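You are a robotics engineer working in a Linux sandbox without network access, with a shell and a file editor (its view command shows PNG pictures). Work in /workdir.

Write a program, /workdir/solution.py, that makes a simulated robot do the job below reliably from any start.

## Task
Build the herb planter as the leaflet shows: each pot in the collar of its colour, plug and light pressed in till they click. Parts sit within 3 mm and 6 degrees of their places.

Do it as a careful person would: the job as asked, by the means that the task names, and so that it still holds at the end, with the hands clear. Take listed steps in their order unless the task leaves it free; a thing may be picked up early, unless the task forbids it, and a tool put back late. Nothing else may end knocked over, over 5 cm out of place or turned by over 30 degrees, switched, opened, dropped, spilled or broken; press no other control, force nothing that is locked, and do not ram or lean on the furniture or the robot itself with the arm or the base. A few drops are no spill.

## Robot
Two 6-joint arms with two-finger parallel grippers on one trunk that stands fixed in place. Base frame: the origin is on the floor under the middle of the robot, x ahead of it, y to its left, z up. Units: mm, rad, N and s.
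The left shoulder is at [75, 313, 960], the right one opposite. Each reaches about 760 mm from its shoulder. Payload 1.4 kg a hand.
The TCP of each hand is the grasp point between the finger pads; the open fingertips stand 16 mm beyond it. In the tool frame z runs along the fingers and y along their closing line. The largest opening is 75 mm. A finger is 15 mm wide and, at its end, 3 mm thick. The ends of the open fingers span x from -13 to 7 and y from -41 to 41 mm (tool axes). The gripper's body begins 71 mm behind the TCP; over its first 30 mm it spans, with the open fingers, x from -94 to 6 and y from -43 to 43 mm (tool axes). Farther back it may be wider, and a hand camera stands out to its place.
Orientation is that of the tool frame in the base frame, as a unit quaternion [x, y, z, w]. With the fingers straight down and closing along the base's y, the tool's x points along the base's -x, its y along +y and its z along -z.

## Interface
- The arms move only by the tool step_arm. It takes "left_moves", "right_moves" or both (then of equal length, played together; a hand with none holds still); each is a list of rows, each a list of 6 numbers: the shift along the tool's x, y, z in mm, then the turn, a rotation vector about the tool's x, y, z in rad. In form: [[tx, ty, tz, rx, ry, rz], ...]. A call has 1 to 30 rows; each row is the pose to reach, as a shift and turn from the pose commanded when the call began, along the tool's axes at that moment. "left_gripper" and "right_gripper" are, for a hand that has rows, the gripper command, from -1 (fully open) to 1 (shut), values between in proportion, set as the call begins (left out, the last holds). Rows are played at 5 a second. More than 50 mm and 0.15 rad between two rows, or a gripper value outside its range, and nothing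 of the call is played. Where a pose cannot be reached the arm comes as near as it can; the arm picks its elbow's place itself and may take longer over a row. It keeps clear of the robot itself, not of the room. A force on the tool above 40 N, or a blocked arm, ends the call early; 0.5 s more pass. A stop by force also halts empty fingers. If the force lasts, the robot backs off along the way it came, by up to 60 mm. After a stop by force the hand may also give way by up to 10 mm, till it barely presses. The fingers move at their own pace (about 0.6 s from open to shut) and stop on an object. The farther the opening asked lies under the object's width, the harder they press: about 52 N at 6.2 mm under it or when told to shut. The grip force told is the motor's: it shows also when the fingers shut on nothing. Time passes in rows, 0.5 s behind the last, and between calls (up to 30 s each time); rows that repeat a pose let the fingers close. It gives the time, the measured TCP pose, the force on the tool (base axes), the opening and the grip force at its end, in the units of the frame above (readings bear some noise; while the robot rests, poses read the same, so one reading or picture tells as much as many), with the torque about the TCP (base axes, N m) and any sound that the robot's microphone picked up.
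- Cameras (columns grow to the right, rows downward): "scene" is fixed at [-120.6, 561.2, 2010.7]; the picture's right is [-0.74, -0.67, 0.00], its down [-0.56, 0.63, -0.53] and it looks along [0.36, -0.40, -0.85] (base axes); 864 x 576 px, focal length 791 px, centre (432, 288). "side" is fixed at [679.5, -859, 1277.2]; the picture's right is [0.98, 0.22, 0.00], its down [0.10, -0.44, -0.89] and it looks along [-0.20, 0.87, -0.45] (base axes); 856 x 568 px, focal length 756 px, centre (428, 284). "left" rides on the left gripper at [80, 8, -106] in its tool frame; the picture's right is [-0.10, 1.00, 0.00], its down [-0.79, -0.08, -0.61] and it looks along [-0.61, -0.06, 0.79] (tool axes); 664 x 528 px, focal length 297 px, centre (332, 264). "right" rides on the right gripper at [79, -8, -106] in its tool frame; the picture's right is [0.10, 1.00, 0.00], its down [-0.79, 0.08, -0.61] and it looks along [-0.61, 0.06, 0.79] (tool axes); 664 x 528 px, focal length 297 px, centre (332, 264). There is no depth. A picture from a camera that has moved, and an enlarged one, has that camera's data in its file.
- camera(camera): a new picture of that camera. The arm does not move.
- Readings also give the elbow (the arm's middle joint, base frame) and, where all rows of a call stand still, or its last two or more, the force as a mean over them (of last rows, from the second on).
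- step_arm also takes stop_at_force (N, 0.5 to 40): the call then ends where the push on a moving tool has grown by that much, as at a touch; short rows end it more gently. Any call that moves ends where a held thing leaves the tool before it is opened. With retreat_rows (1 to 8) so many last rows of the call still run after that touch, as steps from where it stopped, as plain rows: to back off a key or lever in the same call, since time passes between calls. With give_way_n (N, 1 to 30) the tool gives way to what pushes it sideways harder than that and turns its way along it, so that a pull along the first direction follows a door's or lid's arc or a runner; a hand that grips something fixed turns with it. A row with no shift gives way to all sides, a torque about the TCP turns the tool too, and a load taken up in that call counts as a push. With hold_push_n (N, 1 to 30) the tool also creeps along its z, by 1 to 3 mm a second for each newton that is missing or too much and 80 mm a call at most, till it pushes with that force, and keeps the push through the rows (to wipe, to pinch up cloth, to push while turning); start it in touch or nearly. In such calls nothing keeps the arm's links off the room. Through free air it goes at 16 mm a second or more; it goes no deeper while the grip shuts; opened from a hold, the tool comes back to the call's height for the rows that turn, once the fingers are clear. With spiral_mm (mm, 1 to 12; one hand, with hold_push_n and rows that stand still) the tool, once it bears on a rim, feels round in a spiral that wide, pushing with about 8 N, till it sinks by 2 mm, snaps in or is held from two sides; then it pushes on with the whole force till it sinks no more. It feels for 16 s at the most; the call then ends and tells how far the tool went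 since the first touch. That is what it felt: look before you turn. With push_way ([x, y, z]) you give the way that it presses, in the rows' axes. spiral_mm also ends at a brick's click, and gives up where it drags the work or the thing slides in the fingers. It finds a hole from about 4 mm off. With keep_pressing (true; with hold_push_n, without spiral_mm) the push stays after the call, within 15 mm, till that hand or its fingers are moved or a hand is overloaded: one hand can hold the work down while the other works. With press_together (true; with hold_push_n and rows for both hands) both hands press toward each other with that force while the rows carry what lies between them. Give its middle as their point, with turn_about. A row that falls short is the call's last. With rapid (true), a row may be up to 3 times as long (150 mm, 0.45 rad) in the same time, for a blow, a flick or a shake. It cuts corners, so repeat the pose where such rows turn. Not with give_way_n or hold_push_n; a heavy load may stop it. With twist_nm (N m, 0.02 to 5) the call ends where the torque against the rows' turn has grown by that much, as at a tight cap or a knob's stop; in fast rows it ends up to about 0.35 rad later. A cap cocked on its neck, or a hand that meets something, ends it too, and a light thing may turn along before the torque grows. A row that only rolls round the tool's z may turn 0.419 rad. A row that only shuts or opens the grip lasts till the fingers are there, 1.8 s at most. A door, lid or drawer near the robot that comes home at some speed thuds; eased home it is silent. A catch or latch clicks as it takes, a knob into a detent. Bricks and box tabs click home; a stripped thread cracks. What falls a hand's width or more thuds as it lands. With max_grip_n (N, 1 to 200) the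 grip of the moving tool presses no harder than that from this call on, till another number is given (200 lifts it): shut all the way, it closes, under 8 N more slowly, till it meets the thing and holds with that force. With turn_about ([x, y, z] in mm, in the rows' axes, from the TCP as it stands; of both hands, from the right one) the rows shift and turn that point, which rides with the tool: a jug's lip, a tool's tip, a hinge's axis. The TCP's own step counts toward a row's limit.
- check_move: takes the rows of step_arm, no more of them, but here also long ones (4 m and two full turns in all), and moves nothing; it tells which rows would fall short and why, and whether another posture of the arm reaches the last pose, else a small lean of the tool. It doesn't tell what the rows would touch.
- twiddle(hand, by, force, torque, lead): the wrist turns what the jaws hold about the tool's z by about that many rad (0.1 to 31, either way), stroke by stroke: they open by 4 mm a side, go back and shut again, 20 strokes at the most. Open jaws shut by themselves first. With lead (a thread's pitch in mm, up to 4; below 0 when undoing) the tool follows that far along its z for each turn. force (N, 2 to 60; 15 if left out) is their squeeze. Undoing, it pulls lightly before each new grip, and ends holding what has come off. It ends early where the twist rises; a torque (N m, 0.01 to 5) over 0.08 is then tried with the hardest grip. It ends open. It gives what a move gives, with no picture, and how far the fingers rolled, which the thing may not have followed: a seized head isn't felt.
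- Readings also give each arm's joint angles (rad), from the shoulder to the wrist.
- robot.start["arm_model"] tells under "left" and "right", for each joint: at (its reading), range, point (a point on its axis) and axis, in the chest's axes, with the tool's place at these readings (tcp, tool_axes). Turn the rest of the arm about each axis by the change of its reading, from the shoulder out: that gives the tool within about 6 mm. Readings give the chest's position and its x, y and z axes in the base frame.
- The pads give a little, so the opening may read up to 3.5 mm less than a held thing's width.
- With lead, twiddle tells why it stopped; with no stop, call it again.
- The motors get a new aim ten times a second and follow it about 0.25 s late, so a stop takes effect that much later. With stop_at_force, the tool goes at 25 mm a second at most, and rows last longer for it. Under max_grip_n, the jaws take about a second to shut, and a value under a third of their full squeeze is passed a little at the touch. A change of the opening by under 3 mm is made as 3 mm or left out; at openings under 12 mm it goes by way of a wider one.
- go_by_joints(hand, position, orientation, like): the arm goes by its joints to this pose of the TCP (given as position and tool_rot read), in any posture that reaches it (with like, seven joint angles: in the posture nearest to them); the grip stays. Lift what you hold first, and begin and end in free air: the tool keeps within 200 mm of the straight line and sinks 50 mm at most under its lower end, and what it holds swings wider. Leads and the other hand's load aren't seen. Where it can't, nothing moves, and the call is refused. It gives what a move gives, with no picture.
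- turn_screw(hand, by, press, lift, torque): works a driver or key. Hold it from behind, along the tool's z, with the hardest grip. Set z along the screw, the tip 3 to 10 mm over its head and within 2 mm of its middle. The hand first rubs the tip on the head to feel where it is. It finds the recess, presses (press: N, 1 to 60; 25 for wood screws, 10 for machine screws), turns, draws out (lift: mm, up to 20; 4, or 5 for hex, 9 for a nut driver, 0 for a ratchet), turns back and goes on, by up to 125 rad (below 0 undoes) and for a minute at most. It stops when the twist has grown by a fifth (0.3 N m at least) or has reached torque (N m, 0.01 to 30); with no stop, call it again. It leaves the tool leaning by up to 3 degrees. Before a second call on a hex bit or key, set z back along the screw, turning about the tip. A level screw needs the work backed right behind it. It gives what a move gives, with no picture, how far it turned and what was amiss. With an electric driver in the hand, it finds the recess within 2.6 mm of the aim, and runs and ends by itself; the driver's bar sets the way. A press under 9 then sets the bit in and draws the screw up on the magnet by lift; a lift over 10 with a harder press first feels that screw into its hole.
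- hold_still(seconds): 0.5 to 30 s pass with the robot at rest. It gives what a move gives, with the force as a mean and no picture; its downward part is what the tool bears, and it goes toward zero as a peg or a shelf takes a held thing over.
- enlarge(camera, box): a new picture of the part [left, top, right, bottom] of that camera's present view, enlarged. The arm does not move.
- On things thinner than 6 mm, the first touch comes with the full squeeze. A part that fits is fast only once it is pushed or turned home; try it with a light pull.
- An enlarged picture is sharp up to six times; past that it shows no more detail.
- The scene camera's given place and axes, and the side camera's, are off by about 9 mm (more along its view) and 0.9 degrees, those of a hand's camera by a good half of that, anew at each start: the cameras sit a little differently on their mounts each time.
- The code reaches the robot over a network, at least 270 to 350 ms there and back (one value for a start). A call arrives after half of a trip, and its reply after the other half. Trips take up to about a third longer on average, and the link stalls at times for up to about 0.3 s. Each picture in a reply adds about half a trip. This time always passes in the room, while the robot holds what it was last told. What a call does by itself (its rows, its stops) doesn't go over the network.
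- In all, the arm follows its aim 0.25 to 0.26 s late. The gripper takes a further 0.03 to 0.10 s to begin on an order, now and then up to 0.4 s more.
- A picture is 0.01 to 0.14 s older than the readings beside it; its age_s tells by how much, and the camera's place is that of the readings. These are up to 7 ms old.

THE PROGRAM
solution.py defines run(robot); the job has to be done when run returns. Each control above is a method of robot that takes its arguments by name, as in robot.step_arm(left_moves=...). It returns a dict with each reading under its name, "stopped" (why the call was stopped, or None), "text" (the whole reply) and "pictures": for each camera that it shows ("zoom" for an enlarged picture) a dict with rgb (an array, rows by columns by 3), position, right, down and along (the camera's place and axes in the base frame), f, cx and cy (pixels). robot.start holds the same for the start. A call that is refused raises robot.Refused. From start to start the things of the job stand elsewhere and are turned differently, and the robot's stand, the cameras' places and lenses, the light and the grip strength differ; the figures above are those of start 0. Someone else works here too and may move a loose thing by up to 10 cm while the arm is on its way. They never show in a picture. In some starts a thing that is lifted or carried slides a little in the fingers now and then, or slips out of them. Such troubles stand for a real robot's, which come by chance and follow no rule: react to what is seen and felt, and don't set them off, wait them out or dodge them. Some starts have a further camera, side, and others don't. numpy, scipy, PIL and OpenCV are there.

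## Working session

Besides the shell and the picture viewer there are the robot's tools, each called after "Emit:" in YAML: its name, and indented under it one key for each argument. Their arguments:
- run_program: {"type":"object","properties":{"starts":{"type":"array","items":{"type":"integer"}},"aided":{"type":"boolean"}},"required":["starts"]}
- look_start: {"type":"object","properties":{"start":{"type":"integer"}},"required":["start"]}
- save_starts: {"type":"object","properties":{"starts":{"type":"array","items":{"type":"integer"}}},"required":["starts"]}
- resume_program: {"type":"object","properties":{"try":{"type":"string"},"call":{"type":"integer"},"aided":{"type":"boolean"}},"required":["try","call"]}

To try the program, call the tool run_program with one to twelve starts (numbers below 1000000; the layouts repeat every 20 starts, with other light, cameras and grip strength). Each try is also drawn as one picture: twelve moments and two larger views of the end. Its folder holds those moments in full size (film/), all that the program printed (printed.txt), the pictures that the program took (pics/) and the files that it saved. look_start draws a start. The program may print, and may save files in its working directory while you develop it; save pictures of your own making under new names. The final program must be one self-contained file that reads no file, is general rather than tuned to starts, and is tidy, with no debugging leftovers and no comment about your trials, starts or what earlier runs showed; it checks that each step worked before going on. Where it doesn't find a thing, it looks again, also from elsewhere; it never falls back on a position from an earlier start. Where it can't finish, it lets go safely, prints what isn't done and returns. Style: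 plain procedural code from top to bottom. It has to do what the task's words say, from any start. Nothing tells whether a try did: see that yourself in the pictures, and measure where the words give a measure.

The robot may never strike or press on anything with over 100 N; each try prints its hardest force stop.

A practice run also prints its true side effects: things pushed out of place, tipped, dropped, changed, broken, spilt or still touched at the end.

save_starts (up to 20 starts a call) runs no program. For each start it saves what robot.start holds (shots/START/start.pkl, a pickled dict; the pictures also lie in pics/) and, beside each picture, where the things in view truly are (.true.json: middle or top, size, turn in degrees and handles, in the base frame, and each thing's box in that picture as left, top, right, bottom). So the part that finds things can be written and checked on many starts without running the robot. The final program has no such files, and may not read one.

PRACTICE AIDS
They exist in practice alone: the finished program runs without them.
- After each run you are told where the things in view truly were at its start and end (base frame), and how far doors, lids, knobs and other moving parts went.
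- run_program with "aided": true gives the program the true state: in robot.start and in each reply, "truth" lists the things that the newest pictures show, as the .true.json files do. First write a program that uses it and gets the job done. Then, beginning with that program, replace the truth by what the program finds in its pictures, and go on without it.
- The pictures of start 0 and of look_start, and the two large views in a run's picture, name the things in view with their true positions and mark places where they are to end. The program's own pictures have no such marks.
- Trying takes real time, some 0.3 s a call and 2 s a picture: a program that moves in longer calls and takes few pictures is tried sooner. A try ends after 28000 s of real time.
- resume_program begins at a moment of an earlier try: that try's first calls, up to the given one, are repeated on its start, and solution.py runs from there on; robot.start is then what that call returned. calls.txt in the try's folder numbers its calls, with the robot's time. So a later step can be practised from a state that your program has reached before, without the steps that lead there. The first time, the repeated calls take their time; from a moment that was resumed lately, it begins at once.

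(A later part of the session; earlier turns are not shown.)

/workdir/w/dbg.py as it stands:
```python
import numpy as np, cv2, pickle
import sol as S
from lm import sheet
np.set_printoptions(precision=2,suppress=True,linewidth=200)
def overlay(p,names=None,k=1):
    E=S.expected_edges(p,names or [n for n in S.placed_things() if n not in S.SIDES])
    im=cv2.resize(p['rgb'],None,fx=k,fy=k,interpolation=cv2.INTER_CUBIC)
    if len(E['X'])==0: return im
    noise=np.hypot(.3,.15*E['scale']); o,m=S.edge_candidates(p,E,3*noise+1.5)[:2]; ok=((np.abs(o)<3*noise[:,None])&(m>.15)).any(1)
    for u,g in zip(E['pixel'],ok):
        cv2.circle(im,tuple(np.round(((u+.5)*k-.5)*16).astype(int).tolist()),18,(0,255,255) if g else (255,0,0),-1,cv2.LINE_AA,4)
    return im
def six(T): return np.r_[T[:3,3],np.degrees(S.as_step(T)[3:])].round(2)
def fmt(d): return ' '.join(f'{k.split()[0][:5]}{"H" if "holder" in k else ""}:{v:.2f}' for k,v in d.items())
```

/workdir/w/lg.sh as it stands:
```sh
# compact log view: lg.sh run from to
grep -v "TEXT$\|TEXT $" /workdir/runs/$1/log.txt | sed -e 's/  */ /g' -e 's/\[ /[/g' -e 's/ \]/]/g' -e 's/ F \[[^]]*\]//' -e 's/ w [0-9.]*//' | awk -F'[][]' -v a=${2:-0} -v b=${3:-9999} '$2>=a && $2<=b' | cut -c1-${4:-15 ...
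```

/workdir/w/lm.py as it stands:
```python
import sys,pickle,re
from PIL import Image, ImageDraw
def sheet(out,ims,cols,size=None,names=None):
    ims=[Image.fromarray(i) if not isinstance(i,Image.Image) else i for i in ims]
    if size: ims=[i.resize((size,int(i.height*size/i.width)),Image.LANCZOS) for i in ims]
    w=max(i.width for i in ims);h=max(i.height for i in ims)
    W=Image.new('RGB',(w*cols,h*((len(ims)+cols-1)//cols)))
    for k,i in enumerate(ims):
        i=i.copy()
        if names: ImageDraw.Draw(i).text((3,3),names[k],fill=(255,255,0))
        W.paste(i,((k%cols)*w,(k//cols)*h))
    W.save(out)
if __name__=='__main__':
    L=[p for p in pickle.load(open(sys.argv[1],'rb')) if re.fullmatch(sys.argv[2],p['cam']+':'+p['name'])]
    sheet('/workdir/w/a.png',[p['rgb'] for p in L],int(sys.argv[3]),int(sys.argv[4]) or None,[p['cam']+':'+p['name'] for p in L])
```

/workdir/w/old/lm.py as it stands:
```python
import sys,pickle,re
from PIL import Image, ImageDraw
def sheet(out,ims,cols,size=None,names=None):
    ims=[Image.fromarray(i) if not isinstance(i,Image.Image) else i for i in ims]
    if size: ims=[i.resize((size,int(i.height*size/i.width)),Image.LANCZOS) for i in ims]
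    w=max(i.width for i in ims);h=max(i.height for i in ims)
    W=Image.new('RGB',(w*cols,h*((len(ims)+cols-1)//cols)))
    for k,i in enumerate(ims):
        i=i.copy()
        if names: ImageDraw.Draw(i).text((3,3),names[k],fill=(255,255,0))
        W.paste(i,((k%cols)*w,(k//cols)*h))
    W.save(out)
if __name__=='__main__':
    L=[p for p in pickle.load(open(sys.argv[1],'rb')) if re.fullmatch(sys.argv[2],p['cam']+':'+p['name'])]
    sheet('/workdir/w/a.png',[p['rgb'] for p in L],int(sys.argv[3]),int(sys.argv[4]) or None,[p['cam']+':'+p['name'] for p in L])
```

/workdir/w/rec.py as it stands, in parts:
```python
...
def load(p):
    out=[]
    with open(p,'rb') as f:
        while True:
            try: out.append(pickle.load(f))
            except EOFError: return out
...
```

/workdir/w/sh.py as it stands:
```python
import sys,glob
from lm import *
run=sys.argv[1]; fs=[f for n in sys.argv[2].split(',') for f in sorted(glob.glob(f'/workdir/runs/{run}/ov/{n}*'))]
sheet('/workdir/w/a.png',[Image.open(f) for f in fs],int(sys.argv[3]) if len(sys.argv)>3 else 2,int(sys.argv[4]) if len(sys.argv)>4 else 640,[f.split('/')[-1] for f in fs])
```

Emit:
run_program:
  starts: [81,92,93,94,95,96,97,98,99,100,101,106]

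```text
start 81: the program ran to its end; ended at 1572 s after 657 calls; force stops 0; side effects: none; picture: runs/044_start81/film.png
truly, at the start (base frame, mm): pot deck middle [550.0, 175.0, 780.0], turned 0.0 degrees; basil net pot middle [430.0, -400.0, 791.0], turned -90.0 degrees; thyme net pot middle [425.0, 280.0, 791.0], turned -90.0 degrees; chive net pot middle [430.0, -315.0, 791.0], turned -90.0 degrees; parsley net pot middle [510.0, 280.0, 791.0], turned -90.0 degrees; water gauge middle [585.0, 280.0, 806.0], turned -90.0 degrees; filler plug middle [505.0, -320.0, 772.0], turned -90.0 degrees; planter light middle [597.0, -360.0, 851.0], turned -90.0 degrees
truly, at the end (base frame, mm): pot deck middle [580.0, -70.0, 830.0], turned -90.0 degrees; basil net pot middle [580.0, 55.0, 822.0], turned -66.0 degrees; thyme net pot middle [580.0, -10.0, 822.0], turned -91.0 degrees; chive net pot middle [580.0, -75.0, 822.0], turned -39.0 degrees; parsley net pot middle [581.0, -141.0, 822.0], turned -120.0 degrees; water gauge middle [601.0, -203.0, 831.0], turned -151.0 degrees; filler plug middle [560.0, -203.0, 835.0], turned -90.0 degrees; planter light middle [605.0, -70.0, 887.0], turned -90.0 degrees
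truly, parts that move: hand coffee mill crank turns from 0 (shut) to 360 (open) degrees: 0 at the start, 0 to 0 on the way, 0 at the end; hand coffee mill drawer slides from 0 (shut) to 75 (open) mm: 0 at the start, 0 to 0 on the way, 0 at the end; nutcracker lever turns from -95 (shut) to 0 (open) degrees: -95 at the start, -95 to -95 on the way, -95 at the end
[657] The planter is built.
real s 2297 cpu 206

start 92: the program ran to its end; ended at 1020 s after 411 calls; force stops 0; side effects: none; picture: runs/044_start92/film.png
truly, at the start (base frame, mm): pot deck middle [550.0, 175.0, 780.0], turned 0.0 degrees; basil net pot middle [430.0, -400.0, 791.0], turned -90.0 degrees; thyme net pot middle [425.0, 280.0, 791.0], turned -90.0 degrees; chive net pot middle [430.0, -315.0, 791.0], turned -90.0 degrees; parsley net pot middle [510.0, 280.0, 791.0], turned -90.0 degrees; water gauge middle [585.0, 280.0, 806.0], turned -90.0 degrees; filler plug middle [505.0, -320.0, 772.0], turned -90.0 degrees; planter light middle [597.0, -360.0, 851.0], turned -90.0 degrees
truly, at the end (base frame, mm): pot deck middle [580.0, -70.0, 830.0], turned -90.0 degrees; basil net pot middle [579.0, 56.0, 822.0], turned -60.0 degrees; thyme net pot middle [579.0, -9.0, 822.0], turned -164.0 degrees; chive net pot middle [580.0, -74.0, 822.0], turned -57.0 degrees; parsley net pot middle [563.0, 250.0, 783.0], turned -124.0 degrees; water gauge middle [585.0, 280.0, 806.0], turned -90.0 degrees; filler plug middle [505.0, -320.0, 772.0], turned -90.0 degrees; planter light middle [597.0, -360.0, 851.0], turned -90.0 degrees
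[185] Trouble: the left arm fell short: stopped in row 23 (left hand): the held thing left the tool; the commanded pose is now the measured one
[381] Trouble: neither hand can take the parsley pot
[388] Trouble: neither hand can take the parsley pot
[395] Trouble: neither hand can take the parsley pot
[411] Not done: parsley pot, gauge, plug, light
real s 1494 cpu 178

start 93: the program ran to its end; ended at 1436 s after 595 calls; force stops 0; side effects: none; picture: runs/044_start93/film.png
truly, at the start (base frame, mm): pot deck middle [550.0, 175.0, 780.0], turned 0.0 degrees; basil net pot middle [430.0, -400.0, 791.0], turned -90.0 degrees; thyme net pot middle [425.0, 280.0, 791.0], turned -90.0 degrees; chive net pot middle [430.0, -315.0, 791.0], turned -90.0 degrees; parsley net pot middle [510.0, 280.0, 791.0], turned -90.0 degrees; water gauge middle [585.0, 280.0, 806.0], turned -90.0 degrees; filler plug middle [505.0, -320.0, 772.0], turned -90.0 degrees; planter light middle [597.0, -360.0, 851.0], turned -90.0 degrees
truly, at the end (base frame, mm): pot deck middle [578.0, -70.0, 830.0], turned -90.0 degrees; basil net pot middle [579.0, 55.0, 822.0], turned -61.0 degrees; thyme net pot middle [579.0, -10.0, 822.0], turned -82.0 degrees; chive net pot middle [579.0, -75.0, 822.0], turned -45.0 degrees; parsley net pot middle [579.0, -140.0, 822.0], turned -158.0 degrees; water gauge middle [599.0, -202.0, 831.0], turned -153.0 degrees; filler plug middle [558.0, -203.0, 835.0], turned -69.0 degrees; planter light middle [604.0, -70.0, 887.0], turned -89.0 degrees
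truly, parts that move: nutcracker lever turns from -95 (shut) to 0 (open) degrees: -95 at the start, -95 to -95 on the way, -95 at the end
[464] Trouble: the plug is not where it was
[595] The planter is built.
real s 2125 cpu 201

start 94: the program ran to its end; ended at 1583 s after 652 calls; force stops 0; side effects: none; picture: runs/044_start94/film.png
truly, at the start (base frame, mm): pot deck middle [550.0, 175.0, 780.0], turned 0.0 degrees; basil net pot middle [430.0, -400.0, 791.0], turned -90.0 degrees; thyme net pot middle [425.0, 280.0, 791.0], turned -90.0 degrees; chive net pot middle [430.0, -315.0, 791.0], turned -90.0 degrees; parsley net pot middle [510.0, 280.0, 791.0], turned -90.0 degrees; water gauge middle [585.0, 280.0, 806.0], turned -90.0 degrees; filler plug middle [505.0, -320.0, 772.0], turned -90.0 degrees; planter light middle [597.0, -360.0, 851.0], turned -90.0 degrees; planter board middle [550.0, -70.0, 778.0], turned -90.0 degrees; herb trough middle [590.0, -70.0, 796.0], turned -90.0 degrees
truly, at the end (base frame, mm): pot deck middle [580.0, -71.0, 830.0], turned -90.0 degrees; basil net pot middle [579.0, 54.0, 822.0], turned -64.0 degrees; thyme net pot middle [579.0, -11.0, 822.0], turned -161.0 degrees; chive net pot middle [580.0, -76.0, 822.0], turned -40.0 degrees; parsley net pot middle [580.0, -142.0, 822.0], turned -149.0 degrees; water gauge middle [601.0, -204.0, 831.0], turned -165.0 degrees; filler plug middle [560.0, -204.0, 835.0], turned -90.0 degrees; planter light middle [605.0, -70.0, 887.0], turned -90.0 degrees
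truly, parts that move: nutcracker lever turns from -95 (shut) to 0 (open) degrees: -95 at the start, -95 to -95 on the way, -95 at the end
[652] The planter is built.
real s 2370 cpu 216

start 95: the program ran to its end; ended at 1708 s after 704 calls; force stops 0; side effects: none; picture: runs/044_start95/film.png
truly, at the start (base frame, mm): pot deck middle [550.0, 175.0, 780.0], turned 0.0 degrees; basil net pot middle [430.0, -400.0, 791.0], turned -90.0 degrees; thyme net pot middle [425.0, 280.0, 791.0], turned -90.0 degrees; chive net pot middle [430.0, -315.0, 791.0], turned -90.0 degrees; parsley net pot middle [510.0, 280.0, 791.0], turned -90.0 degrees; water gauge middle [585.0, 280.0, 806.0], turned -90.0 degrees; filler plug middle [505.0, -320.0, 772.0], turned -90.0 degrees; planter light middle [597.0, -360.0, 851.0], turned -90.0 degrees
truly, at the end (base frame, mm): pot deck middle [579.0, -71.0, 830.0], turned -90.0 degrees; basil net pot middle [579.0, 54.0, 822.0], turned 20.0 degrees; thyme net pot middle [579.0, -11.0, 822.0], turned -158.0 degrees; chive net pot middle [580.0, -77.0, 822.0], turned -31.0 degrees; parsley net pot middle [580.0, -142.0, 822.0], turned -150.0 degrees; water gauge middle [600.0, -204.0, 831.0], turned -161.0 degrees; filler plug middle [560.0, -205.0, 835.0], turned -84.0 degrees; planter light middle [605.0, -71.0, 887.0], turned -90.0 degrees
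truly, parts that move: nutcracker lever turns from -95 (shut) to 0 (open) degrees: -95 at the start, -95 to -95 on the way, -95 at the end
[704] The planter is built.
real s 2473 cpu 242

start 96: the program ran to its end; ended at 1430 s after 619 calls; force stops 0; side effects: none; picture: runs/044_start96/film.png
truly, at the start (base frame, mm): pot deck middle [550.0, 175.0, 780.0], turned 0.0 degrees; basil net pot middle [430.0, -400.0, 791.0], turned -90.0 degrees; thyme net pot middle [425.0, 280.0, 791.0], turned -90.0 degrees; chive net pot middle [430.0, -315.0, 791.0], turned -90.0 degrees; parsley net pot middle [510.0, 280.0, 791.0], turned -90.0 degrees; water gauge middle [585.0, 280.0, 806.0], turned -90.0 degrees; filler plug middle [505.0, -320.0, 772.0], turned -90.0 degrees; planter light middle [597.0, -360.0, 851.0], turned -90.0 degrees; planter board middle [550.0, -70.0, 778.0], turned -90.0 degrees; herb trough middle [590.0, -70.0, 796.0], turned -90.0 degrees
truly, at the end (base frame, mm): pot deck middle [581.0, -70.0, 830.0], turned -90.0 degrees; basil net pot middle [581.0, 55.0, 822.0], turned 24.0 degrees; thyme net pot middle [580.0, -9.0, 822.0], turned -97.0 degrees; chive net pot middle [581.0, -75.0, 822.0], turned -45.0 degrees; parsley net pot middle [581.0, -140.0, 822.0], turned -142.0 degrees; water gauge middle [602.0, -203.0, 831.0], turned -141.0 degrees; filler plug middle [561.0, -203.0, 835.0], turned -91.0 degrees; planter light middle [605.0, -71.0, 887.0], turned -90.0 degrees
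truly, parts that move: nutcracker lever turns from -95 (shut) to 0 (open) degrees: -95 at the start, -95 to -95 on the way, -95 at the end
[619] The planter is built.
real s 2158 cpu 198

start 97: the program ran to its end; ended at 1553 s after 666 calls; force stops 0; side effects: none; picture: runs/044_start97/film.png
truly, at the start (base frame, mm): pot deck middle [550.0, 175.0, 780.0], turned 0.0 degrees; basil net pot middle [430.0, -400.0, 791.0], turned -90.0 degrees; thyme net pot middle [425.0, 280.0, 791.0], turned -90.0 degrees; chive net pot middle [430.0, -315.0, 791.0], turned -90.0 degrees; parsley net pot middle [510.0, 280.0, 791.0], turned -90.0 degrees; water gauge middle [585.0, 280.0, 806.0], turned -90.0 degrees; filler plug middle [505.0, -320.0, 772.0], turned -90.0 degrees; planter light middle [597.0, -360.0, 851.0], turned -90.0 degrees
truly, at the end (base frame, mm): pot deck middle [580.0, -70.0, 830.0], turned -90.0 degrees; basil net pot middle [580.0, 54.0, 822.0], turned 18.0 degrees; thyme net pot middle [580.0, -11.0, 822.0], turned -118.0 degrees; chive net pot middle [580.0, -75.0, 822.0], turned -45.0 degrees; parsley net pot middle [580.0, -141.0, 822.0], turned -105.0 degrees; water gauge middle [601.0, -203.0, 831.0], turned -155.0 degrees; filler plug middle [560.0, -203.0, 835.0], turned -90.0 degrees; planter light middle [605.0, -70.0, 887.0], turned -90.0 degrees
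truly, parts that move: nutcracker lever turns from -95 (shut) to 0 (open) degrees: -95 at the start, -95 to -95 on the way, -95 at the end
[284] Trouble: the thyme pot is not where it was
[666] The planter is built.
real s 2336 cpu 223

start 98: the program ran to its end; ended at 1485 s after 627 calls; force stops 0; side effects: none; picture: runs/044_start98/film.png
truly, at the start (base frame, mm): pot deck middle [550.0, 175.0, 780.0], turned 0.0 degrees; basil net pot middle [430.0, -400.0, 791.0], turned -90.0 degrees; thyme net pot middle [425.0, 280.0, 791.0], turned -90.0 degrees; chive net pot middle [430.0, -315.0, 791.0], turned -90.0 degrees; parsley net pot middle [510.0, 280.0, 791.0], turned -90.0 degrees; water gauge middle [585.0, 280.0, 806.0], turned -90.0 degrees; filler plug middle [505.0, -320.0, 772.0], turned -90.0 degrees; planter light middle [597.0, -360.0, 851.0], turned -90.0 degrees
truly, at the end (base frame, mm): pot deck middle [580.0, -70.0, 830.0], turned -90.0 degrees; basil net pot middle [581.0, 55.0, 822.0], turned -60.0 degrees; thyme net pot middle [580.0, -10.0, 822.0], turned -90.0 degrees; chive net pot middle [581.0, -75.0, 822.0], turned -45.0 degrees; parsley net pot middle [580.0, -140.0, 822.0], turned -135.0 degrees; water gauge middle [602.0, -203.0, 831.0], turned -149.0 degrees; filler plug middle [560.0, -203.0, 835.0], turned -90.0 degrees; planter light middle [605.0, -71.0, 887.0], turned -90.0 degrees
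truly, parts that move: nutcracker lever turns from -95 (shut) to 0 (open) degrees: -95 at the start, -95 to -95 on the way, -95 at the end
[627] The planter is built.
real s 2190 cpu 209

start 99: the program ran to its end; ended at 1558 s after 662 calls; force stops 0; side effects: none; picture: runs/044_start99/film.png
truly, at the start (base frame, mm): pot deck middle [550.0, 175.0, 780.0], turned 0.0 degrees; basil net pot middle [430.0, -400.0, 791.0], turned -90.0 degrees; thyme net pot middle [425.0, 280.0, 791.0], turned -90.0 degrees; chive net pot middle [430.0, -315.0, 791.0], turned -90.0 degrees; parsley net pot middle [510.0, 280.0, 791.0], turned -90.0 degrees; water gauge middle [585.0, 280.0, 806.0], turned -90.0 degrees; filler plug middle [505.0, -320.0, 772.0], turned -90.0 degrees; planter light middle [597.0, -360.0, 851.0], turned -90.0 degrees
truly, at the end (base frame, mm): pot deck middle [579.0, -71.0, 830.0], turned -90.0 degrees; basil net pot middle [579.0, 54.0, 822.0], turned -60.0 degrees; thyme net pot middle [580.0, -12.0, 822.0], turned -93.0 degrees; chive net pot middle [580.0, -76.0, 822.0], turned -45.0 degrees; parsley net pot middle [580.0, -141.0, 822.0], turned -96.0 degrees; water gauge middle [600.0, -204.0, 831.0], turned -165.0 degrees; filler plug middle [560.0, -204.0, 835.0], turned -88.0 degrees; planter light middle [605.0, -70.0, 887.0], turned -90.0 degrees
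truly, parts that move: nutcracker lever turns from -95 (shut) to 0 (open) degrees: -95 at the start, -95 to -95 on the way, -95 at the end
[244] Trouble: the thyme pot is not where it was
[662] The planter is built.
real s 2277 cpu 208

start 100: the program ran to its end; ended at 1578 s after 657 calls; force stops 0; side effects: none; picture: runs/044_start100/film.png
truly, at the start (base frame, mm): pot deck middle [550.0, 175.0, 780.0], turned 0.0 degrees; basil net pot middle [430.0, -400.0, 791.0], turned -90.0 degrees; thyme net pot middle [425.0, 280.0, 791.0], turned -90.0 degrees; chive net pot middle [430.0, -315.0, 791.0], turned -90.0 degrees; parsley net pot middle [510.0, 280.0, 791.0], turned -90.0 degrees; water gauge middle [585.0, 280.0, 806.0], turned -90.0 degrees; filler plug middle [505.0, -320.0, 772.0], turned -90.0 degrees; planter light middle [597.0, -360.0, 851.0], turned -90.0 degrees
truly, at the end (base frame, mm): pot deck middle [578.0, -70.0, 830.0], turned -90.0 degrees; basil net pot middle [579.0, 54.0, 822.0], turned -53.0 degrees; thyme net pot middle [579.0, -11.0, 822.0], turned -113.0 degrees; chive net pot middle [578.0, -76.0, 822.0], turned -38.0 degrees; parsley net pot middle [578.0, -141.0, 822.0], turned -128.0 degrees; water gauge middle [598.0, -203.0, 831.0], turned -155.0 degrees; filler plug middle [557.0, -203.0, 835.0], turned -91.0 degrees; planter light middle [604.0, -71.0, 887.0], turned -90.0 degrees
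truly, parts that move: nutcracker lever turns from -95 (shut) to 0 (open) degrees: -95 at the start, -95 to -95 on the way, -95 at the end
[274] Trouble: the thyme pot is not where it was
[657] The planter is built.
real s 2295 cpu 220

start 101: the program ran to its end; ended at 1567 s after 662 calls; force stops 0; side effects: none; picture: runs/044_start101/film.png
truly, at the start (base frame, mm): pot deck middle [550.0, 175.0, 780.0], turned 0.0 degrees; basil net pot middle [430.0, -400.0, 791.0], turned -90.0 degrees; thyme net pot middle [425.0, 280.0, 791.0], turned -90.0 degrees; chive net pot middle [430.0, -315.0, 791.0], turned -90.0 degrees; parsley net pot middle [510.0, 280.0, 791.0], turned -90.0 degrees; water gauge middle [585.0, 280.0, 806.0], turned -90.0 degrees; filler plug middle [505.0, -320.0, 772.0], turned -90.0 degrees; planter light middle [597.0, -360.0, 851.0], turned -90.0 degrees
truly, at the end (base frame, mm): pot deck middle [580.0, -71.0, 830.0], turned -90.0 degrees; basil net pot middle [580.0, 54.0, 822.0], turned -57.0 degrees; thyme net pot middle [580.0, -11.0, 822.0], turned -91.0 degrees; chive net pot middle [580.0, -76.0, 822.0], turned -45.0 degrees; parsley net pot middle [579.0, -141.0, 822.0], turned -119.0 degrees; water gauge middle [601.0, -204.0, 831.0], turned -157.0 degrees; filler plug middle [560.0, -204.0, 835.0], turned -90.0 degrees; planter light middle [605.0, -71.0, 887.0], turned -90.0 degrees
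truly, parts that move: nutcracker lever turns from -95 (shut) to 0 (open) degrees: -95 at the start, -95 to -95 on the way, -95 at the end
[89] Trouble: the right arm fell short: stopped in row 11 (right hand): the held thing left the tool; the commanded pose is now the measured one
[662] The planter is built.
real s 2286 cpu 220

start 106: the program ran to its end; ended at 2143 s after 865 calls; force stops 0; side effects: hp lamp on the floor; picture: runs/044_start106/film.png
truly, at the start (base frame, mm): pot deck middle [550.0, 175.0, 780.0], turned 0.0 degrees; basil net pot middle [430.0, -400.0, 791.0], turned -90.0 degrees; thyme net pot middle [425.0, 280.0, 791.0], turned -90.0 degrees; chive net pot middle [430.0, -315.0, 791.0], turned -90.0 degrees; parsley net pot middle [510.0, 280.0, 791.0], turned -90.0 degrees; water gauge middle [585.0, 280.0, 806.0], turned -90.0 degrees; filler plug middle [505.0, -320.0, 772.0], turned -90.0 degrees; planter light middle [597.0, -360.0, 851.0], turned -90.0 degrees; planter board middle [550.0, -70.0, 778.0], turned -90.0 degrees; herb trough middle [590.0, -70.0, 796.0], turned -90.0 degrees
truly, at the end (base frame, mm): pot deck middle [579.0, -71.0, 830.0], turned -90.0 degrees; basil net pot middle [580.0, 54.0, 822.0], turned -63.0 degrees; thyme net pot middle [580.0, -11.0, 822.0], turned -159.0 degrees; chive net pot middle [579.0, -76.0, 822.0], turned -45.0 degrees; parsley net pot middle [579.0, -141.0, 822.0], turned 134.0 degrees; water gauge middle [600.0, -204.0, 831.0], turned -158.0 degrees; filler plug middle [558.0, -204.0, 835.0], turned -91.0 degrees; planter light middle [191.0, -539.0, 91.0], turned -123.0 degrees
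truly, parts that move: cherry stoner plunger slides from 0 (shut) to 34 (open) mm: -0 at the start, -0 to -0 on the way, -0 at the end; nutcracker lever turns from -95 (shut) to 0 (open) degrees: -95 at the start, -95 to -95 on the way, -95 at the end
[174] Trouble: the left arm fell short: stopped in row 8 (left hand): the held thing left the tool; the commanded pose is now the measured one
[705] Trouble: the light is not where it was
[713] Trouble: something is in the way of the right hand
[721] Trouble: the light is not where it was
[865] Not done: light
real s 2920 cpu 333
```

```bash
cd /workdir/w; sh lg.sh 044_start106 670 735 170 | grep -v "fit scsc\|fit sc \|fit si \|fit ri tro\|fit le tro\|travel l"; sh lg.sh 044_start92 185 195 170 | grep -v "fit "
```

```text
[670] DRAWN 11
[671] glide r miss [-4.5 -1.5 -9.1] inhand [-0.7 -8.3 177.6 -94.4 94.1 49.1] 
[673] settle r miss [-3.6 0.3 -4.6] inhand [-0.7 -8.3 177.6 -94.4 94.1 49.1] 
[675] fit risc tro:41/41/0 lig:303/380/20 inhand [-0.4 -3.6 176.8 -96.1 95.3 47.6] dR [-2.7 1.7 2.5]
[676] travel r miss [-0.3 0.5 8.6] off [-3. 3.1 68.7 1.1 0.8 0.6] 
[679] settle r miss [-0.2 -0.8 0.9] off [0.3 -0.2 60.9 -0. 0.1 0.] 
[682] fit lescsi tro:404/404/0 lig:109/140/0 off [3.7 0.6 59.5 -0.2 0. 0.8] dL [2.1 0.8 -0.8]
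[684] settle r miss [-1.9 -0.7 4.3] off [0.6 -1.7 45.3 0. -0. 0.2] 
[687] fit lescsi tro:400/400/0 lig:149/155/0 off [1.6 -1.4 46.7 0.4 0. 0.5] dL [0.7 0.2 -0.2]
[689] settle r miss [1.8 0.6 -5.] off [-0.3 1.1 36. -0.3 -0.1 0.] 
[692] fit lescsi tro:364/367/0 lig:53/172/0 off [0.1 1.6 36.9 0. 0.1 -0.] dL [-0.3 -0.1 -0.1]
[692] fit lescsi tro:371/371/0 lig:177/184/0 off [0.9 14.8 34.6 3.6 0.2 2.5] dL [-0.3 -0.1 -0.1]
[694] settle r miss [-4.5 -4.4 -7.9] off [7.4 -5. 33.2 -0.1 -1. -0.5] 
[697] fit lescsi tro:340/367/25 lig:69/162/0 off [6.8 -6.2 32.6 -0.2 -0.9 -0.5] dL [-0.5 0.2 -0.2]
[697] fit lescsi tro:343/343/0 lig:130/166/0 off [11.4 -12.2 35.8 0.2 -1.8 -3.3] dL [-0.5 0.2 -0.2]
[698] TEXT right hand out of reach, approached as far as the arm can: row 12 (row 12: the arm can't take that pose from this posture; short by 11.0 mm and 0.017 rad)
[698] feel_in r miss [-4.3 -8.4 -6.5] off [14. -4. 28.3 0.2 -1.8 -2.] 
[701] fit lescsi tro:349/349/0 lig:155/167/4 off [13.7 -11.4 27.5 -1.9 -2.8 -2.1] dL [-0. -0.1 0.1]
[702] glide r miss [11.9 -9.8 29.2] off [9.6 26.2 26.6 4.6 0. -0.8] 
[705] fit lescsi tro:358/397/22 lig:36/207/0 off [10.5 27.3 28.6 5.5 -0.4 -0.5] dL [0.5 -0.6 -0.]
[705] fit lescsi tro:358/397/22 lig:35/203/0 off [12. 25.3 30.9 4.4 -0.1 -0.] dL [0.5 -0.6 -0.]
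[705] PRINT Trouble: the light is not where it was
[705] STATE 705
[706] grip r (0, 200) 19.6 58.1
[708] travel r miss [-13.8 -1.4 -57.2] 
[713] PRINT Trouble: something is in the way of the right hand
[715] glide r miss [-0. -2.9 -4.2] 
[716] TEXT heard: thud
[716] grip r (26.6,) 26.6 0.1
[717] glide r miss [-26.6 -9. -32.4] 
[721] fit leriscsi tro:363/374/0 dL [-3. -0.6 -1.] dR [1.5 0.7 -4.2]
[721] PRINT Trouble: the light is not where it was
[721] STATE 721
[723] TEXT right hand out of reach, approached as far as the arm can: row 7 (row 7: joint 4 at its end (1 is at the shoulder); short by 19.0 mm and 0.017 rad)
[723] PRINT Trouble: the right arm fell short: out of reach
[723] STATE 723
[725] travel r miss [-9.8 5.9 13.5] 
[730] FIND light False 
[732] travel r miss [-16.6 9.3 19.] 
[185] TEXT stopped in row 23 (left hand): the held thing left the tool; the commanded pose is now the measured one
[185] PRINT Trouble: the left arm fell short: stopped in row 23 (left hand): the held thing left the tool; the commanded pose is now the measured one
[185] STATE 185
[186] grip l (0, 7) 0.0 41.6
[187] grip l (37.5,) 38.0 0.0
[188] travel l miss [1.4 -0.1 1.9] 
[189] travel r miss [0.4 1.7 9.] 
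[194] FIND parsley pot True [589.4 232.2 775.2 -94.7 30.3 114.6]
[194] STOCK done: ['deck']
[194] PLAN chive pot right w51 | head -0 lean 30 | head 23 lean 30 to deck t 717
[195] travel l miss [-2.1 -2. 1.5] 
```

```bash
cd /workdir/w; cat > m1.py <<'E'
import rec,sys,numpy as np,sol as S
run,a,b,h=sys.argv[1],int(sys.argv[2]),int(sys.argv[3]),sys.argv[4]
L=rec.load(f'/workdir/runs/{run}/rec.pkl'); np.set_printoptions(precision=3,suppress=True,linewidth=200)
for n in range(a,b):
    m,k,r=L[n]
    if m=='step_arm' and h+'_moves' in k: print(n,len(k[h+'_moves']),np.round(k[h+'_moves'][-1][:3],1),r[h+'_position'],'F',r[h+'_contact_force'],np.array(r[h+'_joint angles'])[[0,1,3,4,5,6]])
E
python m1.py 044_start106 671 703 right; python sh.py 044_start106 687,692 3 420
```

```text
671 18 [18.3  1.9 -5.2] [615.4, -365.4, 997.3] F [1.9, -0.3, 0.6] [-0.159  0.429  1.538  0.159  1.419 -0.04 ]
672 14 [0. 0. 0.] [616.4, -364.8, 995.6] F [2.0, 0.0, -0.6] [-0.155  0.435  1.538  0.155  1.424 -0.038]
673 14 [-7.1  0.5 -2.1] [616.0, -363.2, 1002.3] F [-0.8, 0.9, -1.8] [-0.155  0.422  1.538  0.154  1.421 -0.038]
676 19 [-32.9 292.9  -1.4] [634.1, -73.4, 1054.5] F [3.7, 1.9, 0.8] [0.438 0.827 0.621 0.757 1.887 0.332]
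678 13 [-0. -0. -0.] [635.5, -71.4, 1048.6] F [-1.8, -1.1, -1.9] [0.442 0.857 0.581 0.78  1.895 0.339]
679 13 [ 1.8 -1.7  0.7] [634.1, -74.0, 1046.6] F [1.8, -0.3, -0.6] [0.438 0.852 0.593 0.784 1.895 0.337]
683 15 [15.8  2.4  9.6] [634.2, -70.6, 1022.0] F [-1.4, -1.1, -3.1] [0.447 0.819 0.752 0.67  1.913 0.354]
684 13 [-2.9  0.6 -2.8] [631.7, -70.8, 1032.6] F [-3.7, -1.5, -2.9] [0.449 0.803 0.742 0.686 1.913 0.351]
688 13 [2.2 1.2 4. ] [635.1, -69.1, 1024.7] F [-2.9, -1.0, -2.6] [0.45  0.838 0.703 0.702 1.92  0.363]
689 13 [-0.6  0.1 -1. ] [636.0, -68.2, 1021.3] F [2.0, 2.6, -1.1] [0.45  0.848 0.696 0.702 1.918 0.36 ]
693 19 [41.8 -8.  10.6] [626.6, -71.1, 1023.4] F [4.1, 2.8, 7.9] [0.459 0.981 0.389 0.963 1.955 0.41 ]
694 17 [25.1 -3.4 15. ] [628.4, -70.2, 1021.1] F [-20.7, -9.1, 2.3] [0.459 1.009 0.346 0.979 1.955 0.414]
698 30 [40.9  9.9 37.8] [636.4, -72.6, 1013.5] F [-24.0, -11.3, 2.5] [0.445 1.028 0.344 0.951 1.93  0.384]
702 22 [26.8  8.4 26.1] [653.0, -77.3, 1012.8] F [3.0, 0.7, 13.1] [0.421 0.829 0.803 0.553 1.899 0.344]
```

View /workdir/w/a.png

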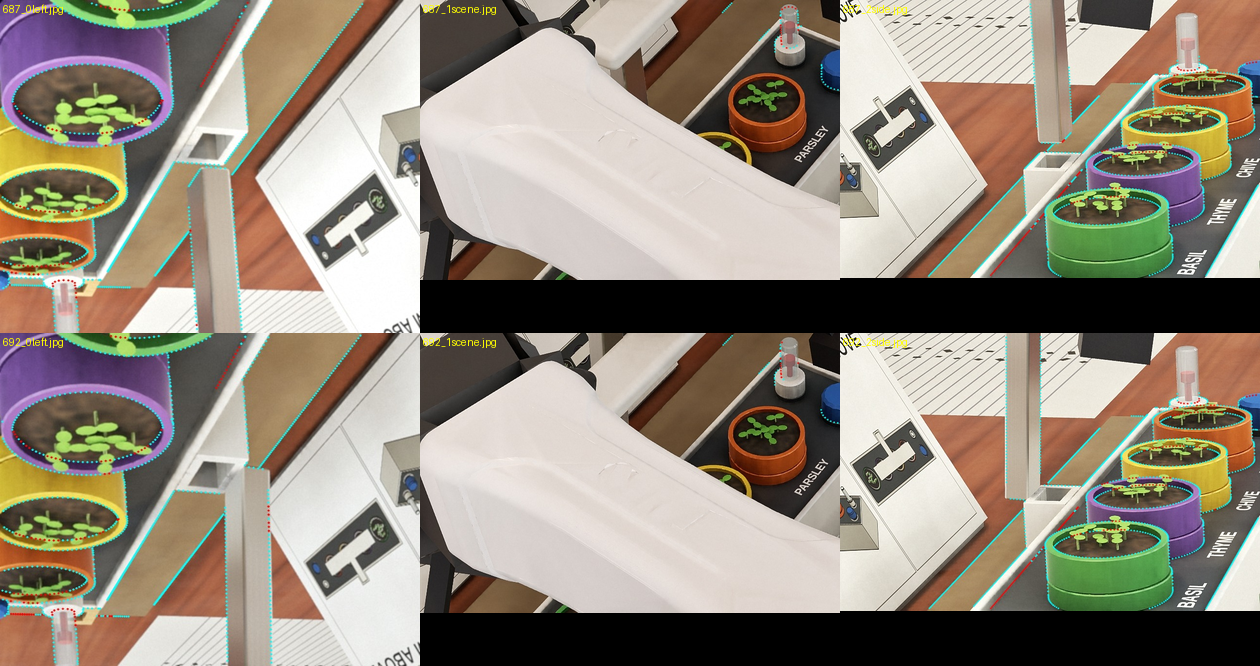

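```bash
cd /workdir/w; cat > s1.py <<'E'
import re,glob,sys,numpy as np
for f in sorted(sum((glob.glob(f'/workdir/runs/{r}_*/log.txt') for r in sys.argv[1].split(',')),[])):
    t=open(f).read()
    for blk in t.split('PLAN ')[1:]:
        if not blk.startswith(sys.argv[2]) or 'to board' in blk.split('\n')[0]: continue
        o=[]; last=None
        for l in blk.split('STATE')[0].split('\n'):
            m=re.match(r'\[(\d+)\]\s+(\w+) .*off \[([^\]]*)\]',l)
            if not m: continue
            v=np.array(m[3].split(),float); a=np.hypot(*v[:2])
            if m[2]=='fit':
                s='%.1f/%.0f'%(a,v[2])
                o.append(('*' if last==m[1] else '')+s); last=m[1]
            elif m[2] in('feel_in',): o.append('F')
            elif m[2]=='glide': o.append('G')
        if o: print(f.split('/')[-2][1:].replace('start',''),' '.join(o)[:150])
E
python s1.py 033,039,040,044 light
```

```text
33_53 5.0/63 2.6/42 1.7/41 0.5/37 F 0.8/20 G 0.4/2 0.1/-0
33_54 3.5/58 0.1/39 F 0.9/25 G 1.0/2 0.3/0
33_55 2.1/59 0.4/41 F 0.9/18 G 0.4/1 0.2/-0
33_58 4.9/60 0.7/40 F 0.6/22 G 0.2/4 0.1/-0
33_59 4.0/63 1.1/40 F 4.1/23 G 2.8/2 0.3/-0
33_60 4.3/58 3.1/45 3.0/36 0.6/45 F 0.5/27 G 0.3/4 0.2/-0
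33_61 6.1/60 1.9/41 1.2/44 F 9.7/22 *0.8/19 G 0.1/1 0.2/-0
33_62 1.5/55 1.3/43 0.4/42 F 0.6/24 G 0.5/2 0.1/0
33_65 4.8/58 1.5/41 1.3/42 2.2/41 F 0.7/21 G 0.6/3 0.3/-0
33_68 4.3/61 2.0/40 2.4/39 0.7/43 F 1.4/23 G 0.3/2 0.1/-0
39_70 2.7/63 4.0/40 3.1/36 0.6/40 F 2.2/23 G 0.5/1 0.4/-0
39_71 2.2/61 2.3/35 1.0/41 F 0.6/22 G 0.6/2 0.1/0
39_72 1.3/61 2.7/36 0.9/35 F 4.2/25 G 1.2/-0 0.3/-0
40_57 4.0/61 2.8/37 2.4/40 0.5/40 F 1.5/34 *9.6/35 2.3/38 1.4/44 0.9/41 F 0.6/24 G 0.4/4 0.2/-0
40_77 4.3/61 1.4/42 3.0/39 1.6/42 F 0.8/22 G 0.6/2 0.3/-0
40_78 4.1/59 1.0/35 F 0.7/26 G 0.4/2 0.2/-0
44_100 4.8/60 0.9/40 F 0.5/24 G 0.7/3 0.2/-0
44_101 2.3/62 1.4/40 2.6/40 2.9/41 F 0.6/18 G 0.2/1 0.1/-0
44_106 3.7/60 2.1/47 1.6/37 *14.8/35 9.2/33 *16.7/36 F 17.8/28 G 29.2/29 *28.0/31
44_81 7.8/60 3.0/44 1.7/44 0.7/41 F 0.7/21 G 0.6/2 0.1/0
44_93 6.6/58 1.2/45 F 0.3/21 G 0.3/4 0.2/-0
44_94 2.1/62 2.3/40 *2.5/43 0.8/43 *13.6/42 1.1/40 F 0.6/20 G 0.6/2 0.1/-0
44_95 4.0/61 2.1/41 1.3/38 2.0/37 F 0.6/23 G 0.7/2 0.3/-0
44_96 7.9/62 0.6/42 F 0.6/19 G 0.4/2 0.1/-0
44_97 3.3/60 1.2/42 1.9/43 1.8/44 F 0.3/23 G 0.5/2 0.1/0
44_98 1.8/59 1.1/40 F 0.8/23 G 0.4/2 0.1/0
44_99 7.2/62 1.7/39 1.6/39 1.5/39 F 0.9/17 G 0.4/1 0.4/0
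```

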